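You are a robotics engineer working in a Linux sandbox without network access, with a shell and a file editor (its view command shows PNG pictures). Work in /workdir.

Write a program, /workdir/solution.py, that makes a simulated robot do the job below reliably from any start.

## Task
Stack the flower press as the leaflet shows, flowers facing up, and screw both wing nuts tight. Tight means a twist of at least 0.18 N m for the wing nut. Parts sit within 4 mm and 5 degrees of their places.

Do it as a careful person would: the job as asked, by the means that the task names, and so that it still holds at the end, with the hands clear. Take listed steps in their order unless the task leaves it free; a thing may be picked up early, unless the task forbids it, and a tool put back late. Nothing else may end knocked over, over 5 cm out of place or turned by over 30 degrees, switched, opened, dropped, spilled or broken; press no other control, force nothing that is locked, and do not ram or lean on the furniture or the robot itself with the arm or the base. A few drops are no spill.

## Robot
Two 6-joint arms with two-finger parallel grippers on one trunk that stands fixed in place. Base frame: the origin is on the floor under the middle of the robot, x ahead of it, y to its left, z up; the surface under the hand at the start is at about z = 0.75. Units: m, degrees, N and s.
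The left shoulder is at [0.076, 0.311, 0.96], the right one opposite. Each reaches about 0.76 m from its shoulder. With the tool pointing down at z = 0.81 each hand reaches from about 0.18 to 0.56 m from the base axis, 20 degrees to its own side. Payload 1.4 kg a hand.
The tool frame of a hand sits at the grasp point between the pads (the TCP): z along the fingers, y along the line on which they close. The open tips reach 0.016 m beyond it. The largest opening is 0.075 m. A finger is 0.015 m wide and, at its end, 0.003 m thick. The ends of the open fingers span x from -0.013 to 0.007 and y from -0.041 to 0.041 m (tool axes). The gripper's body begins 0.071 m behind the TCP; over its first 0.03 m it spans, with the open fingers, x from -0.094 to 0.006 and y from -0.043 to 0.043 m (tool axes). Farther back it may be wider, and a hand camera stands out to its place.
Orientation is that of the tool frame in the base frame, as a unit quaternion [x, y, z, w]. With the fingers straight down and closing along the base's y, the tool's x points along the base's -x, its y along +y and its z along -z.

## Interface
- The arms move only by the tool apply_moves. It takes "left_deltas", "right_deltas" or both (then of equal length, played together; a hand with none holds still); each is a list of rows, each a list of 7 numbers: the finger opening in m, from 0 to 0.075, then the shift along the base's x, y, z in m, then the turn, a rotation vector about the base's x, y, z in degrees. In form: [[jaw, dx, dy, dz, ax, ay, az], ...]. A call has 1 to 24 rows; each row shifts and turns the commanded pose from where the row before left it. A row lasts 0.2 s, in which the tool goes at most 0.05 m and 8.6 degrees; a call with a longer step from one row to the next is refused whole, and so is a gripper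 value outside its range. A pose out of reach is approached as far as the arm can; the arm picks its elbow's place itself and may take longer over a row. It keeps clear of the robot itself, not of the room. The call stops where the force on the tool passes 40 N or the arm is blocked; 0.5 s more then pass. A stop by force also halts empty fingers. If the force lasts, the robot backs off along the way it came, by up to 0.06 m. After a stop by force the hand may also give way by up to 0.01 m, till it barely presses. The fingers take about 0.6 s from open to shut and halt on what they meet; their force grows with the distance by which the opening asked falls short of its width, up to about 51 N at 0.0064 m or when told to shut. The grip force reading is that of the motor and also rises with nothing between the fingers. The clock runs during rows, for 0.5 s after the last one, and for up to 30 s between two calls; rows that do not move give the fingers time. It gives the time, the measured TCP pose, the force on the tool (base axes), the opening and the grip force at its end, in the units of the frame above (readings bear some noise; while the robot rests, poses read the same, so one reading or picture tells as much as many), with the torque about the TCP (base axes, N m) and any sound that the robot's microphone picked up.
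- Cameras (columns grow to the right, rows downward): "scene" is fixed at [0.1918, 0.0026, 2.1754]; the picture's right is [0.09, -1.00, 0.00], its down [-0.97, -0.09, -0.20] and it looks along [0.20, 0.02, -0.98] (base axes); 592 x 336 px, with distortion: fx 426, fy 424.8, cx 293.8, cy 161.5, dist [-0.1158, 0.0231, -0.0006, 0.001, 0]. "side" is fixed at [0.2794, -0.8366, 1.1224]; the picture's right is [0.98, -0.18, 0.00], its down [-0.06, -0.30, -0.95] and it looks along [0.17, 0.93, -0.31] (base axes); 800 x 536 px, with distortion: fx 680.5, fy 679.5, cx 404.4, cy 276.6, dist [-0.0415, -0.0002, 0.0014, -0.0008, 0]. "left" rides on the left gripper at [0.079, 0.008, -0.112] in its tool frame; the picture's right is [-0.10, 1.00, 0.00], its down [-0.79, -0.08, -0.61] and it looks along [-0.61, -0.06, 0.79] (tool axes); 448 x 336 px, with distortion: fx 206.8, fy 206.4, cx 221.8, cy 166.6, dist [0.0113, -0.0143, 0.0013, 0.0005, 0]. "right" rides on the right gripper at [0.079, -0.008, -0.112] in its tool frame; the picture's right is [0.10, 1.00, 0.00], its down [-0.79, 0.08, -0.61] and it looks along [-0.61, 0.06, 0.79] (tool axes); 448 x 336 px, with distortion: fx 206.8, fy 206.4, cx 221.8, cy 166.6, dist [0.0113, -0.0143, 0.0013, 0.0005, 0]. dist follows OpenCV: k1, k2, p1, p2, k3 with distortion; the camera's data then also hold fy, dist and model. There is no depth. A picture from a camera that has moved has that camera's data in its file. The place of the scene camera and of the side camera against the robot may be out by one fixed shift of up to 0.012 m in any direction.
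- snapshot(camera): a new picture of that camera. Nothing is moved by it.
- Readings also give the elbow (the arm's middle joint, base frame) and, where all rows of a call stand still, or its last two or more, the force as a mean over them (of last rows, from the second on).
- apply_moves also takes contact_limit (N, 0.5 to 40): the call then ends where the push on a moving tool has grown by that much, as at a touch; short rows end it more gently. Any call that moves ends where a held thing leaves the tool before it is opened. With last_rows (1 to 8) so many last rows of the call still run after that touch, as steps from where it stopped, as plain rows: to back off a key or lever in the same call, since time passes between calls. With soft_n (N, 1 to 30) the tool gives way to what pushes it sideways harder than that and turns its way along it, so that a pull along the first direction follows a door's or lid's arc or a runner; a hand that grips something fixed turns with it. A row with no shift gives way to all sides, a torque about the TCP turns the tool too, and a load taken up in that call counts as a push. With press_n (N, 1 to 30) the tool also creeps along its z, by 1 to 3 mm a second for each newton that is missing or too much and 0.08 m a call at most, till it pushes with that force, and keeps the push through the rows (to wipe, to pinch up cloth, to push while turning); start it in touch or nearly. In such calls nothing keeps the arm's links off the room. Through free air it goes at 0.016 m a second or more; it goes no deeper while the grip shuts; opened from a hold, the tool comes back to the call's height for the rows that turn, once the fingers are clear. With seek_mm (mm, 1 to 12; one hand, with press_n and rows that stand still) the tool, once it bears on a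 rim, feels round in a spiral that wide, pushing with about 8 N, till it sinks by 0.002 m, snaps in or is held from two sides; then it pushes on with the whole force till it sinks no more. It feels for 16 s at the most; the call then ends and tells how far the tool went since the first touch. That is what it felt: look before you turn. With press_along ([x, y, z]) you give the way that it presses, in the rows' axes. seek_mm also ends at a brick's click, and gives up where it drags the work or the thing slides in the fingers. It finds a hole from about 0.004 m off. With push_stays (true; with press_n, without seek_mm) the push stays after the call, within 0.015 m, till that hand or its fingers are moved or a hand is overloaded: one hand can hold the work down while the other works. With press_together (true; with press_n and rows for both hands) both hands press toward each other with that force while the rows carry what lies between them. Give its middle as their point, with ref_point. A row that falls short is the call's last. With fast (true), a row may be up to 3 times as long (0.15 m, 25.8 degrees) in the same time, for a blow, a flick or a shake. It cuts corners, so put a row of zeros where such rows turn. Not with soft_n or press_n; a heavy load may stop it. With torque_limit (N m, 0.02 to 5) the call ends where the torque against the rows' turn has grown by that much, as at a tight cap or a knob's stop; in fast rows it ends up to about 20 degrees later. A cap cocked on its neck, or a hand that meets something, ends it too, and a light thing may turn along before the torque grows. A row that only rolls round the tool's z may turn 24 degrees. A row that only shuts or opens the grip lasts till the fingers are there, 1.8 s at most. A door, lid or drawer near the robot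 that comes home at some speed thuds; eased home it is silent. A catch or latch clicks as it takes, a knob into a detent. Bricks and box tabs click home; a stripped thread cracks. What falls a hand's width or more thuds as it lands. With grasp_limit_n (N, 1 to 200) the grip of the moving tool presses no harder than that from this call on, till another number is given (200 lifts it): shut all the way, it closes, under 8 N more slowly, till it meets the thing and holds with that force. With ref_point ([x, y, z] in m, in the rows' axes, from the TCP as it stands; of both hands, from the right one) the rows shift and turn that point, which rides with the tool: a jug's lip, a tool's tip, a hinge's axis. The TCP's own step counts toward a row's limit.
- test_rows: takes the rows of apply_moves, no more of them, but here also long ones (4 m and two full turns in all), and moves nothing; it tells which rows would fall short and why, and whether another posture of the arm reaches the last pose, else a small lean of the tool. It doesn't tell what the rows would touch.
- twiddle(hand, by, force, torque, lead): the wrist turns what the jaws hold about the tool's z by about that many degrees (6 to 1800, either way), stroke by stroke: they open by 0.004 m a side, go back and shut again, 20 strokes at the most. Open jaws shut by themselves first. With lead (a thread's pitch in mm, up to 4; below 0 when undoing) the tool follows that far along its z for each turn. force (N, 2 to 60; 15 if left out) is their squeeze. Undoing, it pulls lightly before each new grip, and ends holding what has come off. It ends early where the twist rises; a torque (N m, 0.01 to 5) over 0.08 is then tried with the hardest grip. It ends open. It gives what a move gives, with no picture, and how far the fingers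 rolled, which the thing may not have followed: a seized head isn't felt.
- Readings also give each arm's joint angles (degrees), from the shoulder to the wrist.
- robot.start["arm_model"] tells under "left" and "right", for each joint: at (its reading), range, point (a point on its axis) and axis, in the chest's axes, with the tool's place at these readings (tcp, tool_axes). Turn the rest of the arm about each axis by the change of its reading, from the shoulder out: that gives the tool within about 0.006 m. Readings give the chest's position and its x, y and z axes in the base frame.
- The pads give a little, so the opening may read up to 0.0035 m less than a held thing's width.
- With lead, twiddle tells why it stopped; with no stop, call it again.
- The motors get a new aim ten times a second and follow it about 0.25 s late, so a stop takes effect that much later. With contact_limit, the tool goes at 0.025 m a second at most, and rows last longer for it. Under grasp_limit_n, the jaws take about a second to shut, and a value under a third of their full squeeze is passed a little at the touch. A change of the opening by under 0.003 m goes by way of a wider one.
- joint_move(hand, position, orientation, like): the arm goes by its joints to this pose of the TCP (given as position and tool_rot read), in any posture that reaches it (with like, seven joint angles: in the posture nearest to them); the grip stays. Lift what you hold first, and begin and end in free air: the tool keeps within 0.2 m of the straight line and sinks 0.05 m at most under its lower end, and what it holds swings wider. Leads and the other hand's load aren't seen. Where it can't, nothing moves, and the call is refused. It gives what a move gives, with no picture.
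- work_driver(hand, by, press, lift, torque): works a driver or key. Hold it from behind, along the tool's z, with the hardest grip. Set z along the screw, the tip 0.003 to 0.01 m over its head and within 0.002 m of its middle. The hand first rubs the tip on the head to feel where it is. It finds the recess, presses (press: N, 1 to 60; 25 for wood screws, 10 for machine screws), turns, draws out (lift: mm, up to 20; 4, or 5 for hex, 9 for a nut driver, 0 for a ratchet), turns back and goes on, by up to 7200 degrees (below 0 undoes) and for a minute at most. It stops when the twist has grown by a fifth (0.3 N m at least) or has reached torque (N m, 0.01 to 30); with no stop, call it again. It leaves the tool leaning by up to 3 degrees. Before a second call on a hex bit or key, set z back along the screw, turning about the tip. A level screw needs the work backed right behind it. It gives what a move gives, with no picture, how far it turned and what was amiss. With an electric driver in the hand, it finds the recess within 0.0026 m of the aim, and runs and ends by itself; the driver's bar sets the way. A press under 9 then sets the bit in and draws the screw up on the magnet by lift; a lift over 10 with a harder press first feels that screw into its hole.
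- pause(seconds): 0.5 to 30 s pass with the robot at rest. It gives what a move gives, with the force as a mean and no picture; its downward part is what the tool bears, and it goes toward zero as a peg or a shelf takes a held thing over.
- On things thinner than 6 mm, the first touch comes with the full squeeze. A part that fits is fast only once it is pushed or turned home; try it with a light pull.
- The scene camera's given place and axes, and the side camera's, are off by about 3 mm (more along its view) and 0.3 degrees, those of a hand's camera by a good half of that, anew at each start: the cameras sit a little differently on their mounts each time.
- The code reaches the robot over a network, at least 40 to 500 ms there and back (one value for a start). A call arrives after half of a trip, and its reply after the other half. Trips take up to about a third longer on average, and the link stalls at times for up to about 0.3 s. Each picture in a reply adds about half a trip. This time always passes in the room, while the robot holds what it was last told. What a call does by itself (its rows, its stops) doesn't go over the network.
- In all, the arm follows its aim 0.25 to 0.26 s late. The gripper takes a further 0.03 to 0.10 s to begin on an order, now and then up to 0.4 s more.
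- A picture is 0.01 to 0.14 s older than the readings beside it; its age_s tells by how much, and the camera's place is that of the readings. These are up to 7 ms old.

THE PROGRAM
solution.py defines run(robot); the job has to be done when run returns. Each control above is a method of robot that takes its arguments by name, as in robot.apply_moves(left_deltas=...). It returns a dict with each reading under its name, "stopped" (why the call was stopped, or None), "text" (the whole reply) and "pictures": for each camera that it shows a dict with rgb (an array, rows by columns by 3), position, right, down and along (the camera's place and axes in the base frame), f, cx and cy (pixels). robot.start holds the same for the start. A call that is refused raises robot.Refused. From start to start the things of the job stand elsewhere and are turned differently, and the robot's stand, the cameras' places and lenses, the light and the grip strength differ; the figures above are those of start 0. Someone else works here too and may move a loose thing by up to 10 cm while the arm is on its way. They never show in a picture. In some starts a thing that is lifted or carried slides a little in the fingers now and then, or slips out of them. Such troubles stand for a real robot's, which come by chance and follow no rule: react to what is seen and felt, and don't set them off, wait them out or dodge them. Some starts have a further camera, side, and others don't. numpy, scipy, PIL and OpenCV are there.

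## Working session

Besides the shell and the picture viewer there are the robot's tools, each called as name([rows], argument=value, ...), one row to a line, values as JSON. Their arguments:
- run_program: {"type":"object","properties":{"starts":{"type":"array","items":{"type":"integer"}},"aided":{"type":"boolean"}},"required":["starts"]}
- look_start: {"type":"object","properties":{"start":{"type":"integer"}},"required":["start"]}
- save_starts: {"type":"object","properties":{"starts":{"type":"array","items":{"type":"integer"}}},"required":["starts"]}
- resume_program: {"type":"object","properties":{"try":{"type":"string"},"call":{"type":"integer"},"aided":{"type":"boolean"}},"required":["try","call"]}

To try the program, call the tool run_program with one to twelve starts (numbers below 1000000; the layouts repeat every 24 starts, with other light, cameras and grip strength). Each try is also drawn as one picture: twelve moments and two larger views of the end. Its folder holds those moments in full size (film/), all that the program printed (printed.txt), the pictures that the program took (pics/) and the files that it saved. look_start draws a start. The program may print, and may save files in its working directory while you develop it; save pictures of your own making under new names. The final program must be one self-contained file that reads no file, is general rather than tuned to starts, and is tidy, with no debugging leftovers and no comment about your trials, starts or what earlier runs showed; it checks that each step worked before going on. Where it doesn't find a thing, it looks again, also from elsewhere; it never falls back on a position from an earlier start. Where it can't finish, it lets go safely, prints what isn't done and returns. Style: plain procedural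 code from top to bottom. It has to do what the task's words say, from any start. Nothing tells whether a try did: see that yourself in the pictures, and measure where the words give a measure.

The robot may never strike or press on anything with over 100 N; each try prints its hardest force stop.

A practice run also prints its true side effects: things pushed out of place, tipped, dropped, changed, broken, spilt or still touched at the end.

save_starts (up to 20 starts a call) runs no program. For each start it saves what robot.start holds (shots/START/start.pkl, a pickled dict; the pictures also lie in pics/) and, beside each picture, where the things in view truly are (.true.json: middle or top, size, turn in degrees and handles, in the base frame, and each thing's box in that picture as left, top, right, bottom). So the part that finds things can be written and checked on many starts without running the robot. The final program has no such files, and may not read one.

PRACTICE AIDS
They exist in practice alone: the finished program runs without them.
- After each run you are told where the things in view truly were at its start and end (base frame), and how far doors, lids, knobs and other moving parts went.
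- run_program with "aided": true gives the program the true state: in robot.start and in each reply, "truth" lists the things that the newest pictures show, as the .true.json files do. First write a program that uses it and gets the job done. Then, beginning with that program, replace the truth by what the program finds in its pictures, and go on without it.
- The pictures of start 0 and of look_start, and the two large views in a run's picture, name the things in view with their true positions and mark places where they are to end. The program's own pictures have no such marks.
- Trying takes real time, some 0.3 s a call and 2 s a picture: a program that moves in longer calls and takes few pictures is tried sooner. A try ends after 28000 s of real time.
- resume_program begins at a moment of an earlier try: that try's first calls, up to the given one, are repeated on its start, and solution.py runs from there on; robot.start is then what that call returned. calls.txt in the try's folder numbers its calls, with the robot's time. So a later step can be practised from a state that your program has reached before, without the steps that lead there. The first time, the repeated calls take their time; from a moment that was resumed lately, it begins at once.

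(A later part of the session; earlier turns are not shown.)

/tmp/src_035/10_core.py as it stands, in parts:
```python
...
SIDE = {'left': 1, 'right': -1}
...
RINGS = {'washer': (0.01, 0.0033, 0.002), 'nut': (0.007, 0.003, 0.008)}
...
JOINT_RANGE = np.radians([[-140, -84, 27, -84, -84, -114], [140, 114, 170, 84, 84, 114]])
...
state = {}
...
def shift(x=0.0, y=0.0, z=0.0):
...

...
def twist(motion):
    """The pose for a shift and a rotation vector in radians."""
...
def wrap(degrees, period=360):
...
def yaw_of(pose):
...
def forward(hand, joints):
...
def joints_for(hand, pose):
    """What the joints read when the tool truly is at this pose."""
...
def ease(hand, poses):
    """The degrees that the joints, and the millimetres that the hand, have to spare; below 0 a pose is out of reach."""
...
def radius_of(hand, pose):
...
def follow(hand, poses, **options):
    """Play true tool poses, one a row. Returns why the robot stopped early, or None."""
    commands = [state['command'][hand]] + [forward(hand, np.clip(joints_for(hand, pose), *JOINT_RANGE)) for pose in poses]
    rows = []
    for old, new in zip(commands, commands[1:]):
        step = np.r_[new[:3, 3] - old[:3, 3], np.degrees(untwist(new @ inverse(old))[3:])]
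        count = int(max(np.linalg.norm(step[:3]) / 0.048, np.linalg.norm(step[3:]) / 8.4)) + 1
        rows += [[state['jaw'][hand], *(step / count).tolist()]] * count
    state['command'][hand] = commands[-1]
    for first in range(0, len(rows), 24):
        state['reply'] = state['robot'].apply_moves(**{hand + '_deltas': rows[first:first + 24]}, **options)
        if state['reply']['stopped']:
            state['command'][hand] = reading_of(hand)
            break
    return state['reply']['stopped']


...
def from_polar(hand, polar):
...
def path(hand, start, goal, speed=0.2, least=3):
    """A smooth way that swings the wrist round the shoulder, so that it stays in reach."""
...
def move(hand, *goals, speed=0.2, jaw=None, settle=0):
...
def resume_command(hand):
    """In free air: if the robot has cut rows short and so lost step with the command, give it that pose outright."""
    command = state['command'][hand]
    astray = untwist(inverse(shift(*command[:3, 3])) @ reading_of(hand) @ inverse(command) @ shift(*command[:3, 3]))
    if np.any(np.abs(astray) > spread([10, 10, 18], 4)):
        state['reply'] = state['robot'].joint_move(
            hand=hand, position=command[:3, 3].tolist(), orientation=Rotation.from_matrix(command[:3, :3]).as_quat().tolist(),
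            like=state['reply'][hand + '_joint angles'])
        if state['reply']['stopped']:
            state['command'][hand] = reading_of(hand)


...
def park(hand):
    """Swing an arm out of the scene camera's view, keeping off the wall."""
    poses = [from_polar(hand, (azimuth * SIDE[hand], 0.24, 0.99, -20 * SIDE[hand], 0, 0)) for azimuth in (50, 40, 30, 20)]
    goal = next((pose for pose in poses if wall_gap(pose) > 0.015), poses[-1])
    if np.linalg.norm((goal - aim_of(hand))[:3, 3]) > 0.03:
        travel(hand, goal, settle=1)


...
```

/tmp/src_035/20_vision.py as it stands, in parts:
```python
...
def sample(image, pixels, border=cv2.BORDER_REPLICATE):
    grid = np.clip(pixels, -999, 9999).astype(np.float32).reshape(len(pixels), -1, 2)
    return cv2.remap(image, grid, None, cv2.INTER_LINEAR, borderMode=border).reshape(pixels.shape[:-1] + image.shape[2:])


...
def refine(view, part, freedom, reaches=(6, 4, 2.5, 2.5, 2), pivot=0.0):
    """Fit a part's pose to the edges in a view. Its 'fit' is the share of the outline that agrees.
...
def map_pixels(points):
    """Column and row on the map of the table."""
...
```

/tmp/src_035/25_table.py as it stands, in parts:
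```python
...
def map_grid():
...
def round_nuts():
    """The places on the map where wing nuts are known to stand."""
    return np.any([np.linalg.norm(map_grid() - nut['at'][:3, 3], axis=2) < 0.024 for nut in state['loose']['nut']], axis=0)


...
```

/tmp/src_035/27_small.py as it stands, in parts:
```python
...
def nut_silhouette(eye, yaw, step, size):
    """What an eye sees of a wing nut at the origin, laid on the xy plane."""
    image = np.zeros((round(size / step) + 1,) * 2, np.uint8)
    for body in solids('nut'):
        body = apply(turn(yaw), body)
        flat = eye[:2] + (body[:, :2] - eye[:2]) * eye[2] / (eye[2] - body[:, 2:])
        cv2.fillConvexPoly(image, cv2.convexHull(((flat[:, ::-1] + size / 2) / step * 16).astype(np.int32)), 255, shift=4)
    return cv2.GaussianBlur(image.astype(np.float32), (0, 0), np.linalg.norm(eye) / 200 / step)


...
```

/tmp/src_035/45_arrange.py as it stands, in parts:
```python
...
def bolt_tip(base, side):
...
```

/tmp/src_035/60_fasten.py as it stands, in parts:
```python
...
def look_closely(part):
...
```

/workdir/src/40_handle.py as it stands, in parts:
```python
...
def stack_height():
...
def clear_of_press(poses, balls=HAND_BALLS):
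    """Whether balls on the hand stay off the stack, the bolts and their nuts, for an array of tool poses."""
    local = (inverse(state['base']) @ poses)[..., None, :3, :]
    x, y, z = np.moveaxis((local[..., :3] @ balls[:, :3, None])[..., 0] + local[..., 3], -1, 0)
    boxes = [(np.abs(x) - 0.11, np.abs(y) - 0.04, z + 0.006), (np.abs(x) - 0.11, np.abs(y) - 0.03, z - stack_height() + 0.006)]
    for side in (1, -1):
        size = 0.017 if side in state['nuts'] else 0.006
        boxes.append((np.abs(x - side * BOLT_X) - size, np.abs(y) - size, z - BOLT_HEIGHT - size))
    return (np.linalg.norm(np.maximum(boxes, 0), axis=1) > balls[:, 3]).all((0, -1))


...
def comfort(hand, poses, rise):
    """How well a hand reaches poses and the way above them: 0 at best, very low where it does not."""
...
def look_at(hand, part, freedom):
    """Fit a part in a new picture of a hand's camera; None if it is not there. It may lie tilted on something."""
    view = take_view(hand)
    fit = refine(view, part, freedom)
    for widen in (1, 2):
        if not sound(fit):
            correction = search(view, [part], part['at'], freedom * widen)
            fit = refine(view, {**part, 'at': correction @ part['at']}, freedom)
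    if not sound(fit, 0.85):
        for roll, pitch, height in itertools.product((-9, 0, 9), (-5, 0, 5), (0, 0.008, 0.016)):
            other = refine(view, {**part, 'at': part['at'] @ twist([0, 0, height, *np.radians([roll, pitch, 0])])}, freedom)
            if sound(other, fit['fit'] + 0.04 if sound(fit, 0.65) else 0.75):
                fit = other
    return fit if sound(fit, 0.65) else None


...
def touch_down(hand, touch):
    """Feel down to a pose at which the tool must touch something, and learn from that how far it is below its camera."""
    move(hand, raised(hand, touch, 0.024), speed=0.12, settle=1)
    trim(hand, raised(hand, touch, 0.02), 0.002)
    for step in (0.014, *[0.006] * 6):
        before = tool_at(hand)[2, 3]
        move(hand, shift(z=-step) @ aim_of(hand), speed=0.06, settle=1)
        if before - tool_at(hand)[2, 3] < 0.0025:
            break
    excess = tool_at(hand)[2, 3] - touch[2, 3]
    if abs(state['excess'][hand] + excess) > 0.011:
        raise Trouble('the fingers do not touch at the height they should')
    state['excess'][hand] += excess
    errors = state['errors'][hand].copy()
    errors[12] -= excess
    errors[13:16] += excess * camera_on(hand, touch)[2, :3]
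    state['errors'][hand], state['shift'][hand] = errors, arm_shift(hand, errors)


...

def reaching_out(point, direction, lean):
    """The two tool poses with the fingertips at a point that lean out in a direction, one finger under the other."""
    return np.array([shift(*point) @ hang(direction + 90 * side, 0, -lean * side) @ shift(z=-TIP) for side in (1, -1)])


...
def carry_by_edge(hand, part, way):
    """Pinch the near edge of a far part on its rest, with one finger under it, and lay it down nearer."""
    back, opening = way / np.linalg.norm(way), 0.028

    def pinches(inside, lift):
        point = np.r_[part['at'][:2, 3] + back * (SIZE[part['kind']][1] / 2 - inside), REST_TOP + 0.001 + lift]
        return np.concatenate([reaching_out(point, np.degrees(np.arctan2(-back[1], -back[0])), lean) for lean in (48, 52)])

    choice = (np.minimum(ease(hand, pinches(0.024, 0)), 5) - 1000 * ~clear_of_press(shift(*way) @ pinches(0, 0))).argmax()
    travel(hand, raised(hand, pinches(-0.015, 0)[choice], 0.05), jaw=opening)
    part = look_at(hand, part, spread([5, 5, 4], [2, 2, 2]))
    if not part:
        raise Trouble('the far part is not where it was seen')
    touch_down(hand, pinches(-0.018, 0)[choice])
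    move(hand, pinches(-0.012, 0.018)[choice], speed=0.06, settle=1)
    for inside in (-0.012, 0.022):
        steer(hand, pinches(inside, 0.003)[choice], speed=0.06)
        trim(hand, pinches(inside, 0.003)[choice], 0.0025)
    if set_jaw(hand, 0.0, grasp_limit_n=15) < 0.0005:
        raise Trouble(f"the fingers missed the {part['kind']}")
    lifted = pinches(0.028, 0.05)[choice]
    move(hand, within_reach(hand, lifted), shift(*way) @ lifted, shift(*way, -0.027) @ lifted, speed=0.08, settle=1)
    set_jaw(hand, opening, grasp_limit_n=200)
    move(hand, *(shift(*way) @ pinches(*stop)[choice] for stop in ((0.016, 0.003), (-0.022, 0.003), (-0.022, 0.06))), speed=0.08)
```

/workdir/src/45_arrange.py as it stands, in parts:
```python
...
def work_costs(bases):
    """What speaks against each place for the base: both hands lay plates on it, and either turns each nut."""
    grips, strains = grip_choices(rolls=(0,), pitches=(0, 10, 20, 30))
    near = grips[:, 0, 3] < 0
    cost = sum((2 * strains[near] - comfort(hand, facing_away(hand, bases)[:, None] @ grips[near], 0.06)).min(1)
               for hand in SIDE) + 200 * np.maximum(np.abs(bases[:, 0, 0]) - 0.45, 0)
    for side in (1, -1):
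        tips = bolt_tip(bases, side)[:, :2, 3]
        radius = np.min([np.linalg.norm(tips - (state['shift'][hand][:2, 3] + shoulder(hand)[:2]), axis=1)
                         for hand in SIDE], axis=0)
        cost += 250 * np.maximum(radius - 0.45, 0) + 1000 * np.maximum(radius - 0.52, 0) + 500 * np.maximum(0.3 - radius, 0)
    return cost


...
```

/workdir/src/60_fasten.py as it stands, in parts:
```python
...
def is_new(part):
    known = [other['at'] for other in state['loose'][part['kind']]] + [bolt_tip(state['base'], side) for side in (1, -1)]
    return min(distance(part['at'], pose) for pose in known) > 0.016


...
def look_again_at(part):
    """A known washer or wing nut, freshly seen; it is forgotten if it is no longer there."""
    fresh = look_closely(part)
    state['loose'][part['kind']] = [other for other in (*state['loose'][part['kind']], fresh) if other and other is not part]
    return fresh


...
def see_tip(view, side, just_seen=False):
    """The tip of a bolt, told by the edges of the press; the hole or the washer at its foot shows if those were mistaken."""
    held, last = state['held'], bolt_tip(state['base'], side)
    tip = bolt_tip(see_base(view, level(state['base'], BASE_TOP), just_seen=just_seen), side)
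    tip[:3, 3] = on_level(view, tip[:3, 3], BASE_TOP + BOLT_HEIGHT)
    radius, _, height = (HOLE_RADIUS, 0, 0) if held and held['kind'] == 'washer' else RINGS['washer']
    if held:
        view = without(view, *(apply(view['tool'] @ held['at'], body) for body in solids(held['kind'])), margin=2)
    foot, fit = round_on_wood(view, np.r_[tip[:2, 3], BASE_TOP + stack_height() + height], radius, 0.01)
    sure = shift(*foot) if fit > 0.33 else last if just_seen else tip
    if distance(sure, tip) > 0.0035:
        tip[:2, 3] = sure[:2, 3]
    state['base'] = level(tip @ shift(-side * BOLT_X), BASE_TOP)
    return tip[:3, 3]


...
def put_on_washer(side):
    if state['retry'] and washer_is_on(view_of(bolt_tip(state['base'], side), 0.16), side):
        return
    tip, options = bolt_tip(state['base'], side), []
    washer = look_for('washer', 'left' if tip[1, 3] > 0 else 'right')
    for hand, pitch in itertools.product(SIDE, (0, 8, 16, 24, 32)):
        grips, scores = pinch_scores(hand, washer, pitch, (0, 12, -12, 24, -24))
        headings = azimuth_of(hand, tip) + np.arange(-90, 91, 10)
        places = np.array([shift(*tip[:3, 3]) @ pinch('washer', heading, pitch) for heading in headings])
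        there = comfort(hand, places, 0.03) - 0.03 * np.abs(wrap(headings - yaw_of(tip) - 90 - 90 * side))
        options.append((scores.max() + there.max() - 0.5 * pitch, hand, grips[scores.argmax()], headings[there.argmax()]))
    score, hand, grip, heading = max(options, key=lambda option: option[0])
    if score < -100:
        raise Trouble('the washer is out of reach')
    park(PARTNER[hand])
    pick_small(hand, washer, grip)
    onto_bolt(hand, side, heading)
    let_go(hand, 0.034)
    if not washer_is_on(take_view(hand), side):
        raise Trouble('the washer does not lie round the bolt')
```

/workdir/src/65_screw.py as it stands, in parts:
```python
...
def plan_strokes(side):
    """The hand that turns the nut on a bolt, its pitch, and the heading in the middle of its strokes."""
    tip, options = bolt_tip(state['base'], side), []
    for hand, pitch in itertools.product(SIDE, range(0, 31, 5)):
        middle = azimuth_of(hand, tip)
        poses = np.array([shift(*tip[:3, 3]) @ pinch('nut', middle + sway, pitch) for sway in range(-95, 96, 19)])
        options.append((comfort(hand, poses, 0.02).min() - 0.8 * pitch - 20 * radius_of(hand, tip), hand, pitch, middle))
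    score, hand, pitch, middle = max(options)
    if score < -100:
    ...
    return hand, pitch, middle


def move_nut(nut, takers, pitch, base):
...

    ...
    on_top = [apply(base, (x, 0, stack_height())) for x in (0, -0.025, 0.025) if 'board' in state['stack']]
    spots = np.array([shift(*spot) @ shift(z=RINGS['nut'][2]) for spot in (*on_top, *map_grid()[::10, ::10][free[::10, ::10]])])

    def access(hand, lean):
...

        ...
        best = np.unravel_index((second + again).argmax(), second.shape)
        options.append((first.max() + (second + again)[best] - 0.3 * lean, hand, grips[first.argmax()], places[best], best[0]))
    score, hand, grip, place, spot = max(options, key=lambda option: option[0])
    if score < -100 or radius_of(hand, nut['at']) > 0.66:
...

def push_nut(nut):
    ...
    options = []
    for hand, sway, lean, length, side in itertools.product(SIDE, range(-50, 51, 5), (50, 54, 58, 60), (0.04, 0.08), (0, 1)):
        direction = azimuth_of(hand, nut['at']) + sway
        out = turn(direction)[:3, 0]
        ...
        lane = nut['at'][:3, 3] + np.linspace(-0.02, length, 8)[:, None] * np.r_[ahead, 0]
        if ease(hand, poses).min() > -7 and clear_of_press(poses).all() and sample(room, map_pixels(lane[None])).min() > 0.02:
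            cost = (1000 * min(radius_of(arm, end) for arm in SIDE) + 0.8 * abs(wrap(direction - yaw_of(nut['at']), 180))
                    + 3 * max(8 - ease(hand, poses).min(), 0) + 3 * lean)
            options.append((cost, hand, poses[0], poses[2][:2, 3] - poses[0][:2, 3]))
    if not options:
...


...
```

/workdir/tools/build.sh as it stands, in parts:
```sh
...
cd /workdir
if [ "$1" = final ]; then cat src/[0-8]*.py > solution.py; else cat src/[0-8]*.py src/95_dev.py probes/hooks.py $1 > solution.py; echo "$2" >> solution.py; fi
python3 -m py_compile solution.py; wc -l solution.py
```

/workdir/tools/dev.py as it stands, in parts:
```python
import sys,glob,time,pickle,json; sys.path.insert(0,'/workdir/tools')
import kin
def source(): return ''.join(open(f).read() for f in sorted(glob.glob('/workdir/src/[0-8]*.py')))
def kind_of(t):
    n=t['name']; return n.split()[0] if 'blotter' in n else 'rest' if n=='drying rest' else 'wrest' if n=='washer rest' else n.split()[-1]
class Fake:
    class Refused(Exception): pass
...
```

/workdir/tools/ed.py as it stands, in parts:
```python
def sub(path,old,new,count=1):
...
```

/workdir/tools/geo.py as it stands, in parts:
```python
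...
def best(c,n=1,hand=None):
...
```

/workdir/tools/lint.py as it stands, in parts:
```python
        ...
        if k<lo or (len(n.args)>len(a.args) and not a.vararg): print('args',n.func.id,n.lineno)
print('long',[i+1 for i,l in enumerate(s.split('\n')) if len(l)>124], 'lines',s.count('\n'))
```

```bash
cd /workdir; python3 - <<'E'
import sys; sys.path.insert(0,'tools')
from ed import *
p='src/10_core.py'
sub(p,"""    commands = [state['command'][hand]] + [forward(hand, np.clip(joints_for(hand, pose), *JOINT_RANGE)) for pose in poses]
""","""    commands = [state['command'][hand]]
    commands += [forward(hand, np.clip(joints_for(hand, pose), *JOINT_RANGE)) for pose in poses]
""")
sub(p,"""        state['reply'] = state['robot'].joint_move(
            hand=hand, position=command[:3, 3].tolist(), orientation=Rotation.from_matrix(command[:3, :3]).as_quat().tolist(),
            like=state['reply'][hand + '_joint angles'])
""","""        state['reply'] = state['robot'].joint_move(
            hand=hand, position=command[:3, 3].tolist(), like=state['reply'][hand + '_joint angles'],
            orientation=Rotation.from_matrix(command[:3, :3]).as_quat().tolist())
""")
sub(p,"""    poses = [from_polar(hand, (azimuth * SIDE[hand], 0.24, 0.99, -20 * SIDE[hand], 0, 0)) for azimuth in (50, 40, 30, 20)]
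""","""    side = SIDE[hand]
    poses = [from_polar(hand, (azimuth * side, 0.24, 0.99, -20 * side, 0, 0)) for azimuth in (50, 40, 30, 20)]
""")
p='src/20_vision.py'
sub(p,"""    return cv2.remap(image, grid, None, cv2.INTER_LINEAR, borderMode=border).reshape(pixels.shape[:-1] + image.shape[2:])
""","""    values = cv2.remap(image, grid, None, cv2.INTER_LINEAR, borderMode=border)
    return values.reshape(pixels.shape[:-1] + image.shape[2:])
""")
p='src/25_table.py'
sub(p,"""    return np.any([np.linalg.norm(map_grid() - nut['at'][:3, 3], axis=2) < 0.024 for nut in state['loose']['nut']], axis=0)
""","""    grid = map_grid()
    return np.any([np.linalg.norm(grid - nut['at'][:3, 3], axis=2) < 0.024 for nut in state['loose']['nut']], axis=0)
""")
p='src/27_small.py'
sub(p,"""        cv2.fillConvexPoly(image, cv2.convexHull(((flat[:, ::-1] + size / 2) / step * 16).astype(np.int32)), 255, shift=4)
""","""        hull = cv2.convexHull(((flat[:, ::-1] + size / 2) / step * 16).astype(np.int32))
        cv2.fillConvexPoly(image, hull, 255, shift=4)
""")
p='src/40_handle.py'
sub(p,"""    boxes = [(np.abs(x) - 0.11, np.abs(y) - 0.04, z + 0.006), (np.abs(x) - 0.11, np.abs(y) - 0.03, z - stack_height() + 0.006)]
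""","""    boxes = [(np.abs(x) - 0.11, np.abs(y) - 0.04, z + 0.006),
             (np.abs(x) - 0.11, np.abs(y) - 0.03, z - stack_height() + 0.006)]
""")
sub(p,"""            other = refine(view, {**part, 'at': part['at'] @ twist([0, 0, height, *np.radians([roll, pitch, 0])])}, freedom)
""","""            tilted = part['at'] @ twist([0, 0, height, *np.radians([roll, pitch, 0])])
            other = refine(view, {**part, 'at': tilted}, freedom)
""")
sub(p,"Feel down to a pose at which the tool must touch something, and learn from that how far it is below its camera.","Feel down to a pose at which the tool must touch something, and learn how far it is below its camera.")
sub(p,"""    back, opening = way / np.linalg.norm(way), 0.028
""","""    back, opening = way / np.linalg.norm(way), 0.028
    direction = np.degrees(np.arctan2(-back[1], -back[0]))
""")
sub(p,"reaching_out(point, np.degrees(np.arctan2(-back[1], -back[0])), lean)","reaching_out(point, direction, lean)")
sub(p,"""    choice = (np.minimum(ease(hand, pinches(0.024, 0)), 5) - 1000 * ~clear_of_press(shift(*way) @ pinches(0, 0))).argmax()
""","""    clear = clear_of_press(shift(*way) @ pinches(0, 0))
    choice = (np.minimum(ease(hand, pinches(0.024, 0)), 5) - 1000 * ~clear).argmax()
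""")
sub(p,"""    move(hand, *(shift(*way) @ pinches(*stop)[choice] for stop in ((0.016, 0.003), (-0.022, 0.003), (-0.022, 0.06))), speed=0.08)
""","""    way_out = [(0.016, 0.003), (-0.022, 0.003), (-0.022, 0.06)]
    move(hand, *(shift(*way) @ pinches(*stop)[choice] for stop in way_out), speed=0.08)
""")
p='src/45_arrange.py'
sub(p,"""        cost += 250 * np.maximum(radius - 0.45, 0) + 1000 * np.maximum(radius - 0.52, 0) + 500 * np.maximum(0.3 - radius, 0)
""","""        cost += 250 * np.maximum(radius - 0.45, 0) + 1000 * np.maximum(radius - 0.52, 0)
        cost += 500 * np.maximum(0.3 - radius, 0)
""")
p='src/60_fasten.py'
sub(p,"""    known = [other['at'] for other in state['loose'][part['kind']]] + [bolt_tip(state['base'], side) for side in (1, -1)]
""","""    known = [other['at'] for other in state['loose'][part['kind']]]
    known += [bolt_tip(state['base'], side) for side in (1, -1)]
""")
sub(p,"""    fresh = look_closely(part)
    state['loose'][part['kind']] = [other for other in (*state['loose'][part['kind']], fresh) if other and other is not part]
""","""    fresh, known = look_closely(part), state['loose'][part['kind']]
    known[:] = [other for other in (*known, fresh) if other and other is not part]
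""")
sub(p,"The tip of a bolt, told by the edges of the press; the hole or the washer at its foot shows if those were mistaken.","The tip of a bolt, told by the edges of the press and checked by the hole or the washer at its foot.")
sub(p,"""        options.append((scores.max() + there.max() - 0.5 * pitch, hand, grips[scores.argmax()], headings[there.argmax()]))
""","""        score = scores.max() + there.max() - 0.5 * pitch
        options.append((score, hand, grips[scores.argmax()], headings[there.argmax()]))
""")
p='src/65_screw.py'
sub(p,"""        options.append((comfort(hand, poses, 0.02).min() - 0.8 * pitch - 20 * radius_of(hand, tip), hand, pitch, middle))
""","""        score = comfort(hand, poses, 0.02).min() - 0.8 * pitch - 20 * radius_of(hand, tip)
        options.append((score, hand, pitch, middle))
""")
sub(p,"""    spots = np.array([shift(*spot) @ shift(z=RINGS['nut'][2]) for spot in (*on_top, *map_grid()[::10, ::10][free[::10, ::10]])])
""","""    on_table = map_grid()[::10, ::10][free[::10, ::10]]
    spots = np.array([shift(*spot) @ shift(z=RINGS['nut'][2]) for spot in (*on_top, *on_table)])
""")
sub(p,"""        options.append((first.max() + (second + again)[best] - 0.3 * lean, hand, grips[first.argmax()], places[best], best[0]))
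""","""        score = first.max() + (second + again)[best] - 0.3 * lean
        options.append((score, hand, grips[first.argmax()], places[best], best[0]))
""")
sub(p,"""    for hand, sway, lean, length, side in itertools.product(SIDE, range(-50, 51, 5), (50, 54, 58, 60), (0.04, 0.08), (0, 1)):
""","""    pushes = itertools.product(SIDE, range(-50, 51, 5), (50, 54, 58, 60), (0.04, 0.08), (0, 1))
    for hand, sway, lean, length, side in pushes:
""")
sub(p,"""        if ease(hand, poses).min() > -7 and clear_of_press(poses).all() and sample(room, map_pixels(lane[None])).min() > 0.02:
            cost = (1000 * min(radius_of(arm, end) for arm in SIDE) + 0.8 * abs(wrap(direction - yaw_of(nut['at']), 180))
                    + 3 * max(8 - ease(hand, poses).min(), 0) + 3 * lean)
""","""        spare = ease(hand, poses).min()
        if spare > -7 and clear_of_press(poses).all() and sample(room, map_pixels(lane[None])).min() > 0.02:
            cost = (1000 * min(radius_of(arm, end) for arm in SIDE) + 3 * max(8 - spare, 0) + 3 * lean
                    + 0.8 * abs(wrap(direction - yaw_of(nut['at']), 180)))
""")
# spacing between files: each file ends with exactly two blank lines, last with none
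import glob
fs=sorted(glob.glob('src/[0-8]*.py'))
for f in fs:
    s=open(f).read().strip('\n')+'\n'
    open(f,'w').write(s+('' if f==fs[-1] else '\n\n'))
s=open('src/95_dev.py').read()
s=s.replace("""sys.path.insert(0,'/workdir/tools')
from dev import kind_of
""","""def kind_of(t):
    n=t['name']; return n.split()[0] if 'blotter' in n else 'rest' if n=='drying rest' else 'wrest' if n=='washer rest' else n.split()[-1]
""")
open('src/95_dev.py','w').write(s)
s=open('probes/far.py').read()
open('probes/far.py','w').write("sys.path.insert(0,'/workdir/tools')\nimport dev\n"+s)
E
sed -i 's/len(l)>124/len(l)>120/' tools/lint.py; python3 tools/lint.py; cat probes/full.py; tools/build.sh probes/full.py; df -h /workdir | tail -1; du -sh runs
```

```text
unused []
long [] lines 2181
_run=run
def run(robot):
    try: _run(Tap(robot))
    except KeyboardInterrupt: say('GAVE UP')
    finally: save_log()
2287 solution.py
/dev/vda        252G  2.3G   79G   3% /
664M	runs
```

run_program(starts=[42,43,44,45,46,47])

```text
start 42: the program ran to its end; ended at 2863 s after 1450 calls; force stops 0; side effects: pr nut0 is still touched; picture: runs/037_start42/film.png
truly, at the start (base frame, m): press base middle [0.569, 0.076, 0.778], turned -78.0 degrees; corrugated spacer middle [0.299, 0.37, 0.763], turned -88.0 degrees; pink flower blotter middle [0.38, -0.189, 0.763], turned -94.0 degrees; corrugated spacer middle [0.386, 0.373, 0.763], turned -88.0 degrees; yellow flower blotter middle [0.554, -0.202, 0.763], turned -94.0 degrees; corrugated spacer middle [0.473, 0.377, 0.763], turned -88.0 degrees; blue flower blotter middle [0.293, -0.183, 0.763], turned -94.0 degrees; corrugated spacer middle [0.56, 0.38, 0.763], turned -88.0 degrees; press board middle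 [0.401, -0.008, 0.756], turned -50.0 degrees; washer middle [0.271, 0.203, 0.764], turned -83.0 degrees; washer middle [0.277, 0.152, 0.764], turned -83.0 degrees; wing nut middle [0.242, 0.072, 0.758], turned -12.0 degrees; wing nut middle [0.426, 0.184, 0.758], turned -156.0 degrees; washer rest middle [0.274, 0.178, 0.756], turned -83.0 degrees; drying rest middle [0.423, -0.192, 0.756], turned -94.0 degrees; drying rest middle [0.429, 0.375, 0.756], turned -88.0 degrees
truly, at the end (base frame, m): press base middle [0.487, 0.135, 0.778], turned -112.0 degrees; corrugated spacer middle [0.488, 0.134, 0.766], turned 68.0 degrees; pink flower blotter middle [0.488, 0.136, 0.769], turned -112.0 degrees; corrugated spacer middle [0.487, 0.134, 0.771], turned 68.0 degrees; yellow flower blotter middle [0.488, 0.135, 0.774], turned -112.0 degrees; corrugated spacer middle [0.487, 0.135, 0.776], turned 68.0 degrees; blue flower blotter middle [0.487, 0.135, 0.779], turned -112.0 degrees; corrugated spacer middle [0.487, 0.134, 0.781], turned 68.0 degrees; press board middle [0.487, 0.135, 0.789], turned -112.0 degrees; washer middle [0.518, 0.213, 0.796], turned 170.0 degrees; washer middle [0.456, 0.056, 0.795], turned -31.0 degrees; wing nut middle [0.502, 0.177, 0.847], turned 80.0 degrees; wing nut middle [0.456, 0.056, 0.805], turned 58.0 degrees; drying rest middle [0.429, 0.375, 0.756], turned -88.0 degrees; washer rest middle [0.274, 0.177, 0.756], turned -83.0 degrees; flower press leaflet middle [0.753, 0.028, 0.883], turned -92.0 degrees
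While screwing on a wing nut: the nut does not go on the bolt
While screwing on a wing nut: the nut does not go on the bolt
While screwing on a wing nut: the nut does not go on the bolt
While screwing on a wing nut: the nut does not go on the bolt
A wing nut is tight: the wrist reads 0.51 N m
While screwing on a wing nut: the nut does not go on the bolt
While screwing on a wing nut: the fingers do not touch at the height they should

start 43: the program ran to its end; ended at 2538 s after 1261 calls; force stops 0; side effects: none; picture: runs/037_start43/film.png
truly, at the start (base frame, m): press base middle [0.509, 0.076, 0.778], turned -51.0 degrees; corrugated spacer middle [0.331, 0.313, 0.763], turned -86.0 degrees; pink flower blotter middle [0.401, -0.265, 0.771], turned -83.0 degrees; corrugated spacer middle [0.418, 0.32, 0.763], turned -86.0 degrees; yellow flower blotter middle [0.575, -0.243, 0.772], turned -83.0 degrees; corrugated spacer middle [0.505, 0.326, 0.763], turned -86.0 degrees; blue flower blotter middle [0.316, -0.276, 0.763], turned -83.0 degrees; corrugated spacer middle [0.592, 0.332, 0.763], turned -86.0 degrees; press board middle [0.497, -0.168, 0.766], turned 30.0 degrees; washer middle [0.335, 0.077, 0.764], turned -55.0 degrees; washer middle [0.365, 0.035, 0.764], turned -55.0 degrees; wing nut middle [0.323, 0.17, 0.758], turned -83.0 degrees; wing nut middle [0.351, -0.106, 0.758], turned -148.0 degrees; washer rest middle [0.35, 0.056, 0.756], turned -55.0 degrees; drying rest middle [0.461, 0.323, 0.756], turned -86.0 degrees; drying rest middle [0.445, -0.26, 0.756], turned -83.0 degrees
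truly, at the end (base frame, m): press base middle [0.444, 0.025, 0.778], turned -96.0 degrees; corrugated spacer middle [0.444, 0.024, 0.766], turned -96.0 degrees; pink flower blotter middle [0.445, 0.025, 0.769], turned 84.0 degrees; corrugated spacer middle [0.443, 0.023, 0.771], turned 85.0 degrees; yellow flower blotter middle [0.445, 0.026, 0.774], turned 85.0 degrees; corrugated spacer middle [0.443, 0.024, 0.776], turned 85.0 degrees; blue flower blotter middle [0.443, 0.026, 0.779], turned 85.0 degrees; corrugated spacer middle [0.443, 0.024, 0.781], turned -95.0 degrees; press board middle [0.443, 0.025, 0.789], turned 85.0 degrees; washer middle [0.451, 0.109, 0.795], turned 174.0 degrees; washer middle [0.435, -0.06, 0.796], turned -20.0 degrees; wing nut middle [0.452, 0.109, 0.805], turned 0.0 degrees; wing nut middle [0.436, -0.06, 0.805], turned -58.0 degrees; washer rest middle [0.35, 0.056, 0.756], turned -55.0 degrees; drying rest middle [0.461, 0.323, 0.756], turned -86.0 degrees; flower press leaflet middle [0.772, 0.048, 0.883], turned -94.0 degrees
While stacking the spacer: the spacer does not go on the far bolt
A wing nut is tight: the wrist reads 0.55 N m
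A wing nut is tight: the wrist reads 0.50 N m
A wing nut is tight: the wrist reads 0.69 N m
A wing nut is tight: the wrist reads 0.58 N m

start 44: the program ran to its end; ended at 2753 s after 1489 calls; force stops 0; side effects: none; picture: runs/037_start44/film.png
truly, at the start (base frame, m): press base middle [0.595, 0.031, 0.778], turned -18.0 degrees; corrugated spacer middle [0.429, 0.443, 0.763], turned -108.0 degrees; pink flower blotter middle [0.456, -0.16, 0.763], turned -92.0 degrees; corrugated spacer middle [0.512, 0.416, 0.763], turned -108.0 degrees; yellow flower blotter middle [0.63, -0.167, 0.763], turned -92.0 degrees; corrugated spacer middle [0.594, 0.388, 0.763], turned -108.0 degrees; blue flower blotter middle [0.369, -0.157, 0.763], turned -92.0 degrees; corrugated spacer middle [0.677, 0.361, 0.763], turned -108.0 degrees; press board middle [0.59, -0.218, 0.77], turned 133.0 degrees; washer middle [0.417, 0.158, 0.764], turned -91.0 degrees; washer middle [0.415, 0.106, 0.764], turned -91.0 degrees; wing nut middle [0.385, -0.011, 0.758], turned -153.0 degrees; wing nut middle [0.466, 0.249, 0.758], turned -101.0 degrees; washer rest middle [0.416, 0.132, 0.756], turned -91.0 degrees; drying rest middle [0.553, 0.402, 0.756], turned -108.0 degrees; drying rest middle [0.5, -0.162, 0.756], turned -92.0 degrees
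truly, at the end (base frame, m): press base middle [0.519, 0.116, 0.778], turned 61.0 degrees; corrugated spacer middle [0.518, 0.115, 0.766], turned 61.0 degrees; pink flower blotter middle [0.519, 0.117, 0.769], turned -119.0 degrees; corrugated spacer middle [0.518, 0.116, 0.771], turned 60.0 degrees; yellow flower blotter middle [0.519, 0.117, 0.774], turned -120.0 degrees; corrugated spacer middle [0.518, 0.116, 0.776], turned 60.0 degrees; blue flower blotter middle [0.519, 0.117, 0.779], turned -119.0 degrees; corrugated spacer middle [0.519, 0.115, 0.781], turned 61.0 degrees; press board middle [0.519, 0.115, 0.789], turned -120.0 degrees; washer middle [0.478, 0.042, 0.795], turned -40.0 degrees; washer middle [0.56, 0.19, 0.796], turned -172.0 degrees; wing nut middle [0.545, 0.202, 0.8], turned 30.0 degrees; wing nut middle [0.478, 0.042, 0.805], turned 44.0 degrees; drying rest middle [0.5, -0.162, 0.756], turned -92.0 degrees
While putting on a washer: the washer does not go on the bolt
While putting on a washer: the washer does not go on the bolt
While putting on a washer: the washer does not go on the bolt
While putting on a washer: the washer does not go on the bolt
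A wing nut is tight: the wrist reads 0.63 N m
While screwing on a wing nut: no loose nut is to be seen

start 45: the program ran to its end; ended at 1570 s after 886 calls; force stops 0; side effects: none; picture: runs/037_start45/film.png
truly, at the start (base frame, m): press base middle [0.588, 0.073, 0.778], turned 0.0 degrees; corrugated spacer middle [0.372, 0.294, 0.763], turned -85.0 degrees; pink flower blotter middle [0.537, -0.207, 0.763], turned -83.0 degrees; corrugated spacer middle [0.459, 0.301, 0.763], turned -85.0 degrees; yellow flower blotter middle [0.71, -0.187, 0.763], turned -83.0 degrees; corrugated spacer middle [0.546, 0.308, 0.763], turned -85.0 degrees; blue flower blotter middle [0.451, -0.217, 0.763], turned -83.0 degrees; corrugated spacer middle [0.632, 0.315, 0.763], turned -85.0 degrees; press board middle [0.52, -0.257, 0.77], turned 74.0 degrees; washer middle [0.354, 0.001, 0.764], turned -99.0 degrees; washer middle [0.346, -0.05, 0.764], turned -99.0 degrees; wing nut middle [0.616, 0.152, 0.758], turned 74.0 degrees; wing nut middle [0.4, 0.124, 0.758], turned 157.0 degrees; washer rest middle [0.35, -0.025, 0.756], turned -99.0 degrees; drying rest middle [0.58, -0.202, 0.756], turned -83.0 degrees; drying rest middle [0.502, 0.304, 0.756], turned -85.0 degrees
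truly, at the end (base frame, m): press base middle [0.513, 0.011, 0.778], turned 54.0 degrees; corrugated spacer middle [0.512, 0.011, 0.766], turned -127.0 degrees; pink flower blotter middle [0.513, 0.013, 0.769], turned -126.0 degrees; corrugated spacer middle [0.512, 0.011, 0.771], turned -127.0 degrees; yellow flower blotter middle [0.514, 0.012, 0.774], turned -126.0 degrees; corrugated spacer middle [0.513, 0.01, 0.776], turned -127.0 degrees; blue flower blotter middle [0.514, 0.012, 0.779], turned -127.0 degrees; corrugated spacer middle [0.513, 0.01, 0.781], turned -127.0 degrees; press board middle [0.514, 0.012, 0.789], turned 53.0 degrees; washer middle [0.564, 0.08, 0.796], turned 140.0 degrees; washer middle [0.463, -0.057, 0.795], turned -32.0 degrees; wing nut middle [0.616, 0.152, 0.758], turned 74.0 degrees; wing nut middle [0.462, -0.057, 0.805], turned -54.0 degrees; drying rest middle [0.502, 0.304, 0.756], turned -85.0 degrees
While screwing on a wing nut: the base is not where it was seen
A wing nut is tight: the wrist reads 0.71 N m
While screwing on a wing nut: the bolt is out of reach
While screwing on a wing nut: the bolt is out of reach
While screwing on a wing nut: the bolt is out of reach
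While screwing on a wing nut: the bolt is out of reach
While screwing on a wing nut: the bolt is out of reach

start 46: the program ran to its end; ended at 2331 s after 1161 calls; force stops 0; side effects: none; picture: runs/037_start46/film.png
truly, at the start (base frame, m): press base middle [0.497, 0.147, 0.778], turned -85.0 degrees; corrugated spacer middle [0.406, 0.446, 0.763], turned -92.0 degrees; pink flower blotter middle [0.427, -0.174, 0.763], turned -80.0 degrees; corrugated spacer middle [0.493, 0.442, 0.763], turned -92.0 degrees; yellow flower blotter middle [0.598, -0.144, 0.763], turned -80.0 degrees; corrugated spacer middle [0.58, 0.439, 0.763], turned -92.0 degrees; blue flower blotter middle [0.341, -0.189, 0.763], turned -80.0 degrees; corrugated spacer middle [0.667, 0.436, 0.763], turned -92.0 degrees; press board middle [0.606, -0.153, 0.77], turned 58.0 degrees; washer middle [0.354, 0.032, 0.764], turned -54.0 degrees; washer middle [0.384, -0.01, 0.764], turned -54.0 degrees; wing nut middle [0.412, 0.313, 0.758], turned 37.0 degrees; wing nut middle [0.393, 0.133, 0.758], turned -177.0 degrees; washer rest middle [0.369, 0.011, 0.756], turned -54.0 degrees; drying rest middle [0.47, -0.166, 0.756], turned -80.0 degrees; drying rest middle [0.536, 0.441, 0.756], turned -92.0 degrees
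truly, at the end (base frame, m): press base middle [0.473, 0.158, 0.778], turned -112.0 degrees; corrugated spacer middle [0.472, 0.157, 0.781], turned 68.0 degrees; pink flower blotter middle [0.474, 0.158, 0.769], turned -111.0 degrees; corrugated spacer middle [0.472, 0.158, 0.766], turned 68.0 degrees; yellow flower blotter middle [0.473, 0.158, 0.774], turned -112.0 degrees; corrugated spacer middle [0.473, 0.158, 0.771], turned 68.0 degrees; blue flower blotter middle [0.473, 0.158, 0.779], turned -112.0 degrees; corrugated spacer middle [0.472, 0.157, 0.776], turned 68.0 degrees; press board middle [0.472, 0.158, 0.789], turned 68.0 degrees; washer middle [0.441, 0.079, 0.795], turned -36.0 degrees; washer middle [0.504, 0.237, 0.795], turned 170.0 degrees; wing nut middle [0.441, 0.079, 0.805], turned -16.0 degrees; wing nut middle [0.505, 0.237, 0.805], turned 173.0 degrees; drying rest middle [0.536, 0.441, 0.756], turned -92.0 degrees; washer rest middle [0.368, 0.012, 0.756], turned -54.0 degrees; flower press leaflet middle [0.808, 0.084, 0.883], turned -89.0 degrees
A wing nut is tight: the wrist reads 0.52 N m
A wing nut is tight: the wrist reads 0.57 N m
A wing nut is tight: the wrist reads 0.52 N m
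A wing nut is tight: the wrist reads 0.61 N m

start 47: the program ran to its end; ended at 3455 s after 1615 calls; force stops 0; side effects: none; picture: runs/037_start47/film.png
truly, at the start (base frame, m): press base middle [0.547, 0.144, 0.778], turned -62.0 degrees; corrugated spacer middle [0.36, 0.484, 0.763], turned -101.0 degrees; pink flower blotter middle [0.464, -0.147, 0.763], turned -100.0 degrees; corrugated spacer middle [0.446, 0.468, 0.763], turned -101.0 degrees; yellow flower blotter middle [0.636, -0.177, 0.763], turned -100.0 degrees; corrugated spacer middle [0.531, 0.452, 0.763], turned -101.0 degrees; blue flower blotter middle [0.378, -0.132, 0.763], turned -100.0 degrees; corrugated spacer middle [0.617, 0.436, 0.763], turned -101.0 degrees; press board middle [0.578, -0.202, 0.769], turned 67.0 degrees; washer middle [0.295, 0.129, 0.764], turned -69.0 degrees; washer middle [0.313, 0.08, 0.764], turned -69.0 degrees; wing nut middle [0.385, 0.261, 0.758], turned -22.0 degrees; wing nut middle [0.392, 0.127, 0.758], turned -86.0 degrees; washer rest middle [0.304, 0.104, 0.756], turned -69.0 degrees; drying rest middle [0.507, -0.154, 0.756], turned -100.0 degrees; drying rest middle [0.488, 0.46, 0.756], turned -101.0 degrees
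truly, at the end (base frame, m): press base middle [0.474, 0.182, 0.778], turned -102.0 degrees; corrugated spacer middle [0.474, 0.181, 0.766], turned 77.0 degrees; pink flower blotter middle [0.475, 0.183, 0.769], turned -102.0 degrees; corrugated spacer middle [0.473, 0.181, 0.771], turned 78.0 degrees; yellow flower blotter middle [0.475, 0.182, 0.774], turned -102.0 degrees; corrugated spacer middle [0.473, 0.181, 0.776], turned 78.0 degrees; blue flower blotter middle [0.474, 0.183, 0.779], turned -102.0 degrees; corrugated spacer middle [0.475, 0.181, 0.781], turned 78.0 degrees; press board middle [0.474, 0.183, 0.789], turned 78.0 degrees; washer middle [0.456, 0.099, 0.795], turned -30.0 degrees; washer middle [0.492, 0.265, 0.795], turned -35.0 degrees; wing nut middle [0.492, 0.265, 0.805], turned 12.0 degrees; wing nut middle [0.456, 0.098, 0.805], turned -118.0 degrees; drying rest middle [0.488, 0.46, 0.756], turned -101.0 degrees; washer rest middle [0.304, 0.104, 0.756], turned -69.0 degrees; flower press leaflet middle [0.785, 0.231, 0.883], turned -89.0 degrees
While stacking the board: the fingers missed the plate
While screwing on a wing nut: the nut does not go on the bolt
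A wing nut is tight: the wrist reads 0.70 N m
While screwing on a wing nut: no loose nut is to be seen
A wing nut is tight: the wrist reads 0.75 N m
A wing nut is tight: the wrist reads 0.75 N m
A wing nut is tight: the wrist reads 0.57 N m
```

```bash
cd /workdir; for s in 42 43 44 45 46 47; do echo == $s; grep -E "TROUBLE|checkpoint|STOP|GAVE|RESYNC|SOUND" runs/037_start$s/say.txt | grep -v "STOP.*torque" | cut -c1-100 | sed 's/ checkpoint /c/; s/ [0-9]*s\]/]/' | tr '\n' ' '; echo; done
```

```text
== 42
[55]c01 [79]c02 [100]c03 [141]c04 [206]c05 [248]c06 [292]c07 [334]c08 [382]c09 [425]c10 [467]c11 [521]c12 [582]c13 [651] TROUBLE the nut does not go on the bolt [749] TROUBLE the nut does not go on the bolt [854] TROUBLE the nut does not go on the bolt [955] TROUBLE the nut does not go on the bolt [1283]c14 [1378] TROUBLE the nut does not go on the bolt [1450] TROUBLE the fingers do not touch at the height they should [1450] GAVE UP 
== 43
[53]c01 [101]c02 [123]c03 [162]c04 [206]c05 [248]c06 [294]c07 [338]c08 [382]c09 [542] TROUBLE the spacer does not go on the far bolt [600]c10 [641]c11 [691]c12 [731]c13 [974]c14 [1194]c15 [1228]c16 [1261]c17 
== 44
[55]c01 [100]c02 [124]c03 [170]c04 [215]c05 [280]c06 [337]c07 [412]c08 [462]c09 [518]c10 [559]c11 [612]c12 [685] TROUBLE the washer does not go on the bolt [782] TROUBLE the washer does not go on the bolt [882] TROUBLE the washer does not go on the bolt [990] TROUBLE the washer does not go on the bolt [1056]c13 [1344]c14 [1489] TROUBLE no loose nut is to be seen [1489] GAVE UP 
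== 45
[54]c01 [89]c02 [111]c03 [150]c04 [192]c05 [234]c06 [300]c07 [342]c08 [384]c09 [436]c10 [479]c11 [526]c12 [565]c13 [816] TROUBLE the base is not where it was seen [856]c14 [856] TROUBLE the bolt is out of reach [865] TROUBLE the bolt is out of reach [872] TROUBLE the bolt is out of reach [879] TROUBLE the bolt is out of reach [886] TROUBLE the bolt is out of reach [886] GAVE UP 
== 46
[53]c01 [109]c02 [130]c03 [170]c04 [216]c05 [263]c06 [321]c07 [378]c08 [422]c09 [471]c10 [512]c11 [564]c12 [608]c13 [848]c14 [1095]c15 [1127]c16 [1161]c17 
== 47
[54]c01 [105]c02 [126]c03 [165]c04 [223]c05 [266]c06 [344]c07 [386]c08 [456]c09 [511]c10 [523] TROUBLE the fingers missed the plate [570]c11 [625]c12 [662]c13 [730] TROUBLE the nut does not go on the bolt [1022]c14 [1279] TROUBLE no loose nut is to be seen [1550]c15 [1583]c16 [1615]c17 
```

```bash
cd /workdir; awk '/checkpoint 13/{f=1} f' runs/037_start42/say.txt | cut -c1-150 | head -70
```

```text
[582 1142s] checkpoint 13
[584 1147s] small left nut ('0.96', [245.5, 69.0, 758.0], 168, None)
[584 1147s] pick left [36.  5.  0.]
[586 1152s] small left nut ('0.97', [246.5, 70.0, 758.0], 168, None)
[590 1158s] touch left excess 4.4 lag [-0.8, -0.1, 4.1]
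[592 1160s] small left nut ('0.95', [246.5, 69.0, 758.0], 168, None)
[597 1168s] width 0.0124
[600 1176s]  ring-tip [-3.3, -0.3, 40.4] fit 0.97 held [-1.4, -0.7, 9.7] lag [-2.5, -0.0, 2.0]
[607 1187s] touch left excess -2.4 lag [-1.7, -0.2, 10.8]
[609 1189s]  ring-tip [-2.9, 0.4, 30.4] fit 0.96 held [0.3, -0.8, 9.6] lag [-2.3, 0.2, 2.5]
[611 1193s]  ring-tip [0.1, 2.1, 15.0] fit 0.96 held [0.1, -0.8, 9.6] lag [-2.3, 1.3, 3.6]
[613 1197s]  ring-tip [0.1, -0.5, 7.7] fit 0.97 held [0.1, -0.8, 9.6] lag [-2.0, 0.5, 14.1]
[615 1201s]  ring-tip [0.1, -0.3, 7.7] fit 0.96 held [0.1, -0.8, 9.6] lag [-1.9, 0.3, 14.1]
[617 1205s]  ring-tip [0.2, 0.7, 7.8] fit 0.97 held [0.1, -0.8, 9.6] lag [-1.5, 0.8, 14.1]
[619 1210s]  ring-tip [-1.2, 0.4, 7.7] fit 0.96 held [0.1, -0.8, 9.6] lag [-2.1, 0.5, 14.1]
[621 1214s]  ring-tip [0.6, 0.1, 7.7] fit 0.97 held [0.1, -0.8, 9.6] lag [-1.6, -0.2, 14.2]
[623 1218s]  ring-tip [-0.6, -0.9, 7.9] fit 0.96 held [0.1, -0.8, 9.6] lag [-1.3, 0.1, 14.2]
[625 1222s]  ring-tip [-0.6, 0.5, 7.9] fit 0.96 held [0.1, -0.8, 9.6] lag [-1.9, -0.1, 14.1]
[627 1226s]  ring-tip [0.5, -0.3, 8.0] fit 0.96 held [0.3, -0.8, 9.6] lag [-1.8, -0.3, 14.1]
[629 1230s]  ring-tip [-0.9, 0.8, 8.1] fit 0.96 held [0.1, -0.8, 9.6] lag [-2.9, -0.6, 14.3]
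[631 1234s]  ring-tip [1.1, 0.6, 7.7] fit 0.96 held [0.3, -0.8, 9.6] lag [-2.0, -0.9, 13.9]
[633 1238s]  ring-tip [-0.0, -1.3, 7.9] fit 0.96 held [0.3, -0.8, 9.6] lag [-2.4, -0.3, 14.4]
[635 1243s]  ring-tip [-0.6, 1.6, 7.8] fit 0.96 held [0.1, -0.8, 9.6] lag [-2.7, 0.4, 14.2]
[637 1247s]  ring-tip [-2.1, -0.6, 8.0] fit 0.96 held [0.1, -0.8, 9.6] lag [-2.8, -0.0, 14.2]
[639 1251s]  ring-tip [1.0, 0.1, 8.0] fit 0.96 held [0.1, -0.8, 9.6] lag [-3.1, 0.2, 14.1]
[641 1255s]  ring-tip [1.3, -1.5, 7.8] fit 0.96 held [0.1, -0.8, 9.6] lag [-2.4, -0.7, 14.1]
[643 1259s]  ring-tip [-0.0, 1.7, 7.9] fit 0.96 held [0.3, -0.8, 9.6] lag [-3.2, 0.0, 14.0]
[645 1264s]  ring-tip [-0.3, -0.7, 7.7] fit 0.96 held [0.1, -0.8, 9.6] lag [-2.3, -0.4, 14.1]
[647 1268s]  ring-tip [-1.4, -0.8, 7.9] fit 0.96 held [0.3, -0.8, 9.6] lag [-2.4, -0.5, 14.2]
[649 1272s]  ring-tip [-0.1, 0.1, 7.8] fit 0.96 held [0.3, -0.8, 9.6] lag [-3.3, -0.9, 13.9]
[651 1276s]  ring-tip [0.0, 1.2, 7.8] fit 0.96 held [0.3, -0.8, 9.6] lag [-3.6, -0.6, 13.9]
[651 1276s] TROUBLE the nut does not go on the bolt
[660 1295s] touch left excess 1.6 lag [-2.9, -1.1, 7.0]
[674 1320s] small left nut ('0.95', [429.5, 185.0, 758.0], 24, None)
[674 1320s] pick left [39.  5.  0.]
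[676 1323s] small left nut ('0.96', [430.5, 186.5, 758.0], 24, None)
[683 1334s] touch left excess -2.6 lag [-2.5, -1.3, 12.7]
[685 1336s] small left nut ('0.95', [430.5, 185.0, 758.0], 24, None)
[695 1352s] width 0.0126
[697 1357s]  ring-tip [-3.5, -1.1, 43.1] fit 0.96 held [-0.1, -0.8, 9.2] lag [-2.9, -0.2, 5.1]
[705 1370s] touch left excess 0.5 lag [-4.1, -0.7, 10.2]
[707 1372s]  ring-tip [-3.0, -0.5, 31.3] fit 0.96 held [-0.4, -0.7, 9.3] lag [-2.8, -0.9, 3.6]
[709 1376s]  ring-tip [-1.4, -0.2, 15.4] fit 0.96 held [-0.6, -0.7, 9.3] lag [-3.7, -1.0, 4.8]
[711 1380s]  ring-tip [1.9, 0.4, 7.7] fit 0.96 held [-0.6, -0.7, 9.3] lag [-1.9, -1.0, 15.3]
[713 1384s]  ring-tip [0.1, 0.1, 7.5] fit 0.96 held [-0.4, -0.7, 9.3] lag [-2.4, -1.4, 14.9]
[715 1388s]  ring-tip [-0.3, -0.1, 7.7] fit 0.96 held [-0.6, -0.7, 9.3] lag [-2.4, -1.4, 15.2]
[717 1392s]  ring-tip [-1.0, -0.4, 7.9] fit 0.96 held [-0.4, -0.7, 9.3] lag [-3.2, -1.5, 15.3]
[719 1396s]  ring-tip [-0.5, -0.1, 7.8] fit 0.96 held [-0.6, -0.7, 9.3] lag [-3.2, -0.9, 15.4]
[721 1400s]  ring-tip [-0.1, -0.3, 7.7] fit 0.96 held [-0.4, -0.7, 9.3] lag [-3.4, -1.3, 15.6]
[723 1404s]  ring-tip [-0.6, 0.2, 7.8] fit 0.96 held [-0.4, -0.7, 9.3] lag [-3.5, -1.3, 15.3]
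[725 1408s]  ring-tip [1.2, 0.7, 7.5] fit 0.96 held [-0.4, -0.7, 9.3] lag [-2.4, -1.4, 15.3]
[727 1413s]  ring-tip [0.1, -0.1, 7.8] fit 0.96 held [-0.4, -0.7, 9.3] lag [-3.6, -0.9, 15.4]
[729 1417s]  ring-tip [-0.0, -1.1, 7.7] fit 0.96 held [-0.6, -0.7, 9.3] lag [-3.7, -1.5, 15.2]
[731 1421s]  ring-tip [-0.2, 0.9, 7.6] fit 0.96 held [-0.4, -0.7, 9.3] lag [-3.5, -1.4, 15.5]
[733 1425s]  ring-tip [0.7, -0.5, 7.6] fit 0.96 held [-0.6, -0.7, 9.3] lag [-3.5, -1.4, 15.4]
[735 1429s]  ring-tip [-0.7, 1.4, 7.6] fit 0.96 held [-0.4, -0.7, 9.3] lag [-3.2, -0.9, 15.3]
[737 1433s]  ring-tip [0.9, -2.1, 7.5] fit 0.96 held [-0.4, -0.7, 9.3] lag [-3.2, -2.2, 15.5]
[739 1438s]  ring-tip [-2.1, -1.7, 7.5] fit 0.96 held [-0.4, -0.7, 9.3] lag [-4.0, -1.7, 15.2]
[741 1442s]  ring-tip [-0.1, 1.0, 7.8] fit 0.96 held [-0.6, -0.7, 9.3] lag [-4.0, -2.1, 15.4]
[743 1446s]  ring-tip [-1.6, 0.9, 7.7] fit 0.96 held [-0.6, -0.7, 9.3] lag [-3.7, -1.1, 15.2]
[745 1450s]  ring-tip [1.9, -1.6, 7.7] fit 0.96 held [-0.4, -0.7, 9.3] lag [-2.9, -2.6, 15.5]
[747 1454s]  ring-tip [-0.7, -0.8, 7.8] fit 0.96 held [-0.6, -0.7, 9.3] lag [-3.4, -1.2, 15.5]
[749 1458s]  ring-tip [-0.2, -0.8, 7.5] fit 0.96 held [-0.4, -0.7, 9.3] lag [-4.5, -1.7, 15.2]
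[749 1458s] TROUBLE the nut does not go on the bolt
[758 1476s] touch left excess -1.3 lag [-3.9, -2.3, 13.7]
[776 1508s] small left nut None
[780 1518s] small left nut ('0.96', [427.0, 182.5, 758.0], 24, None)
[782 1521s] small left nut ('0.95', [427.5, 182.0, 758.0], 24, None)
[782 1521s] pick left [39.  5.  0.]
[785 1528s] small left nut ('0.93', [429.0, 185.0, 758.0], 24, None)
```

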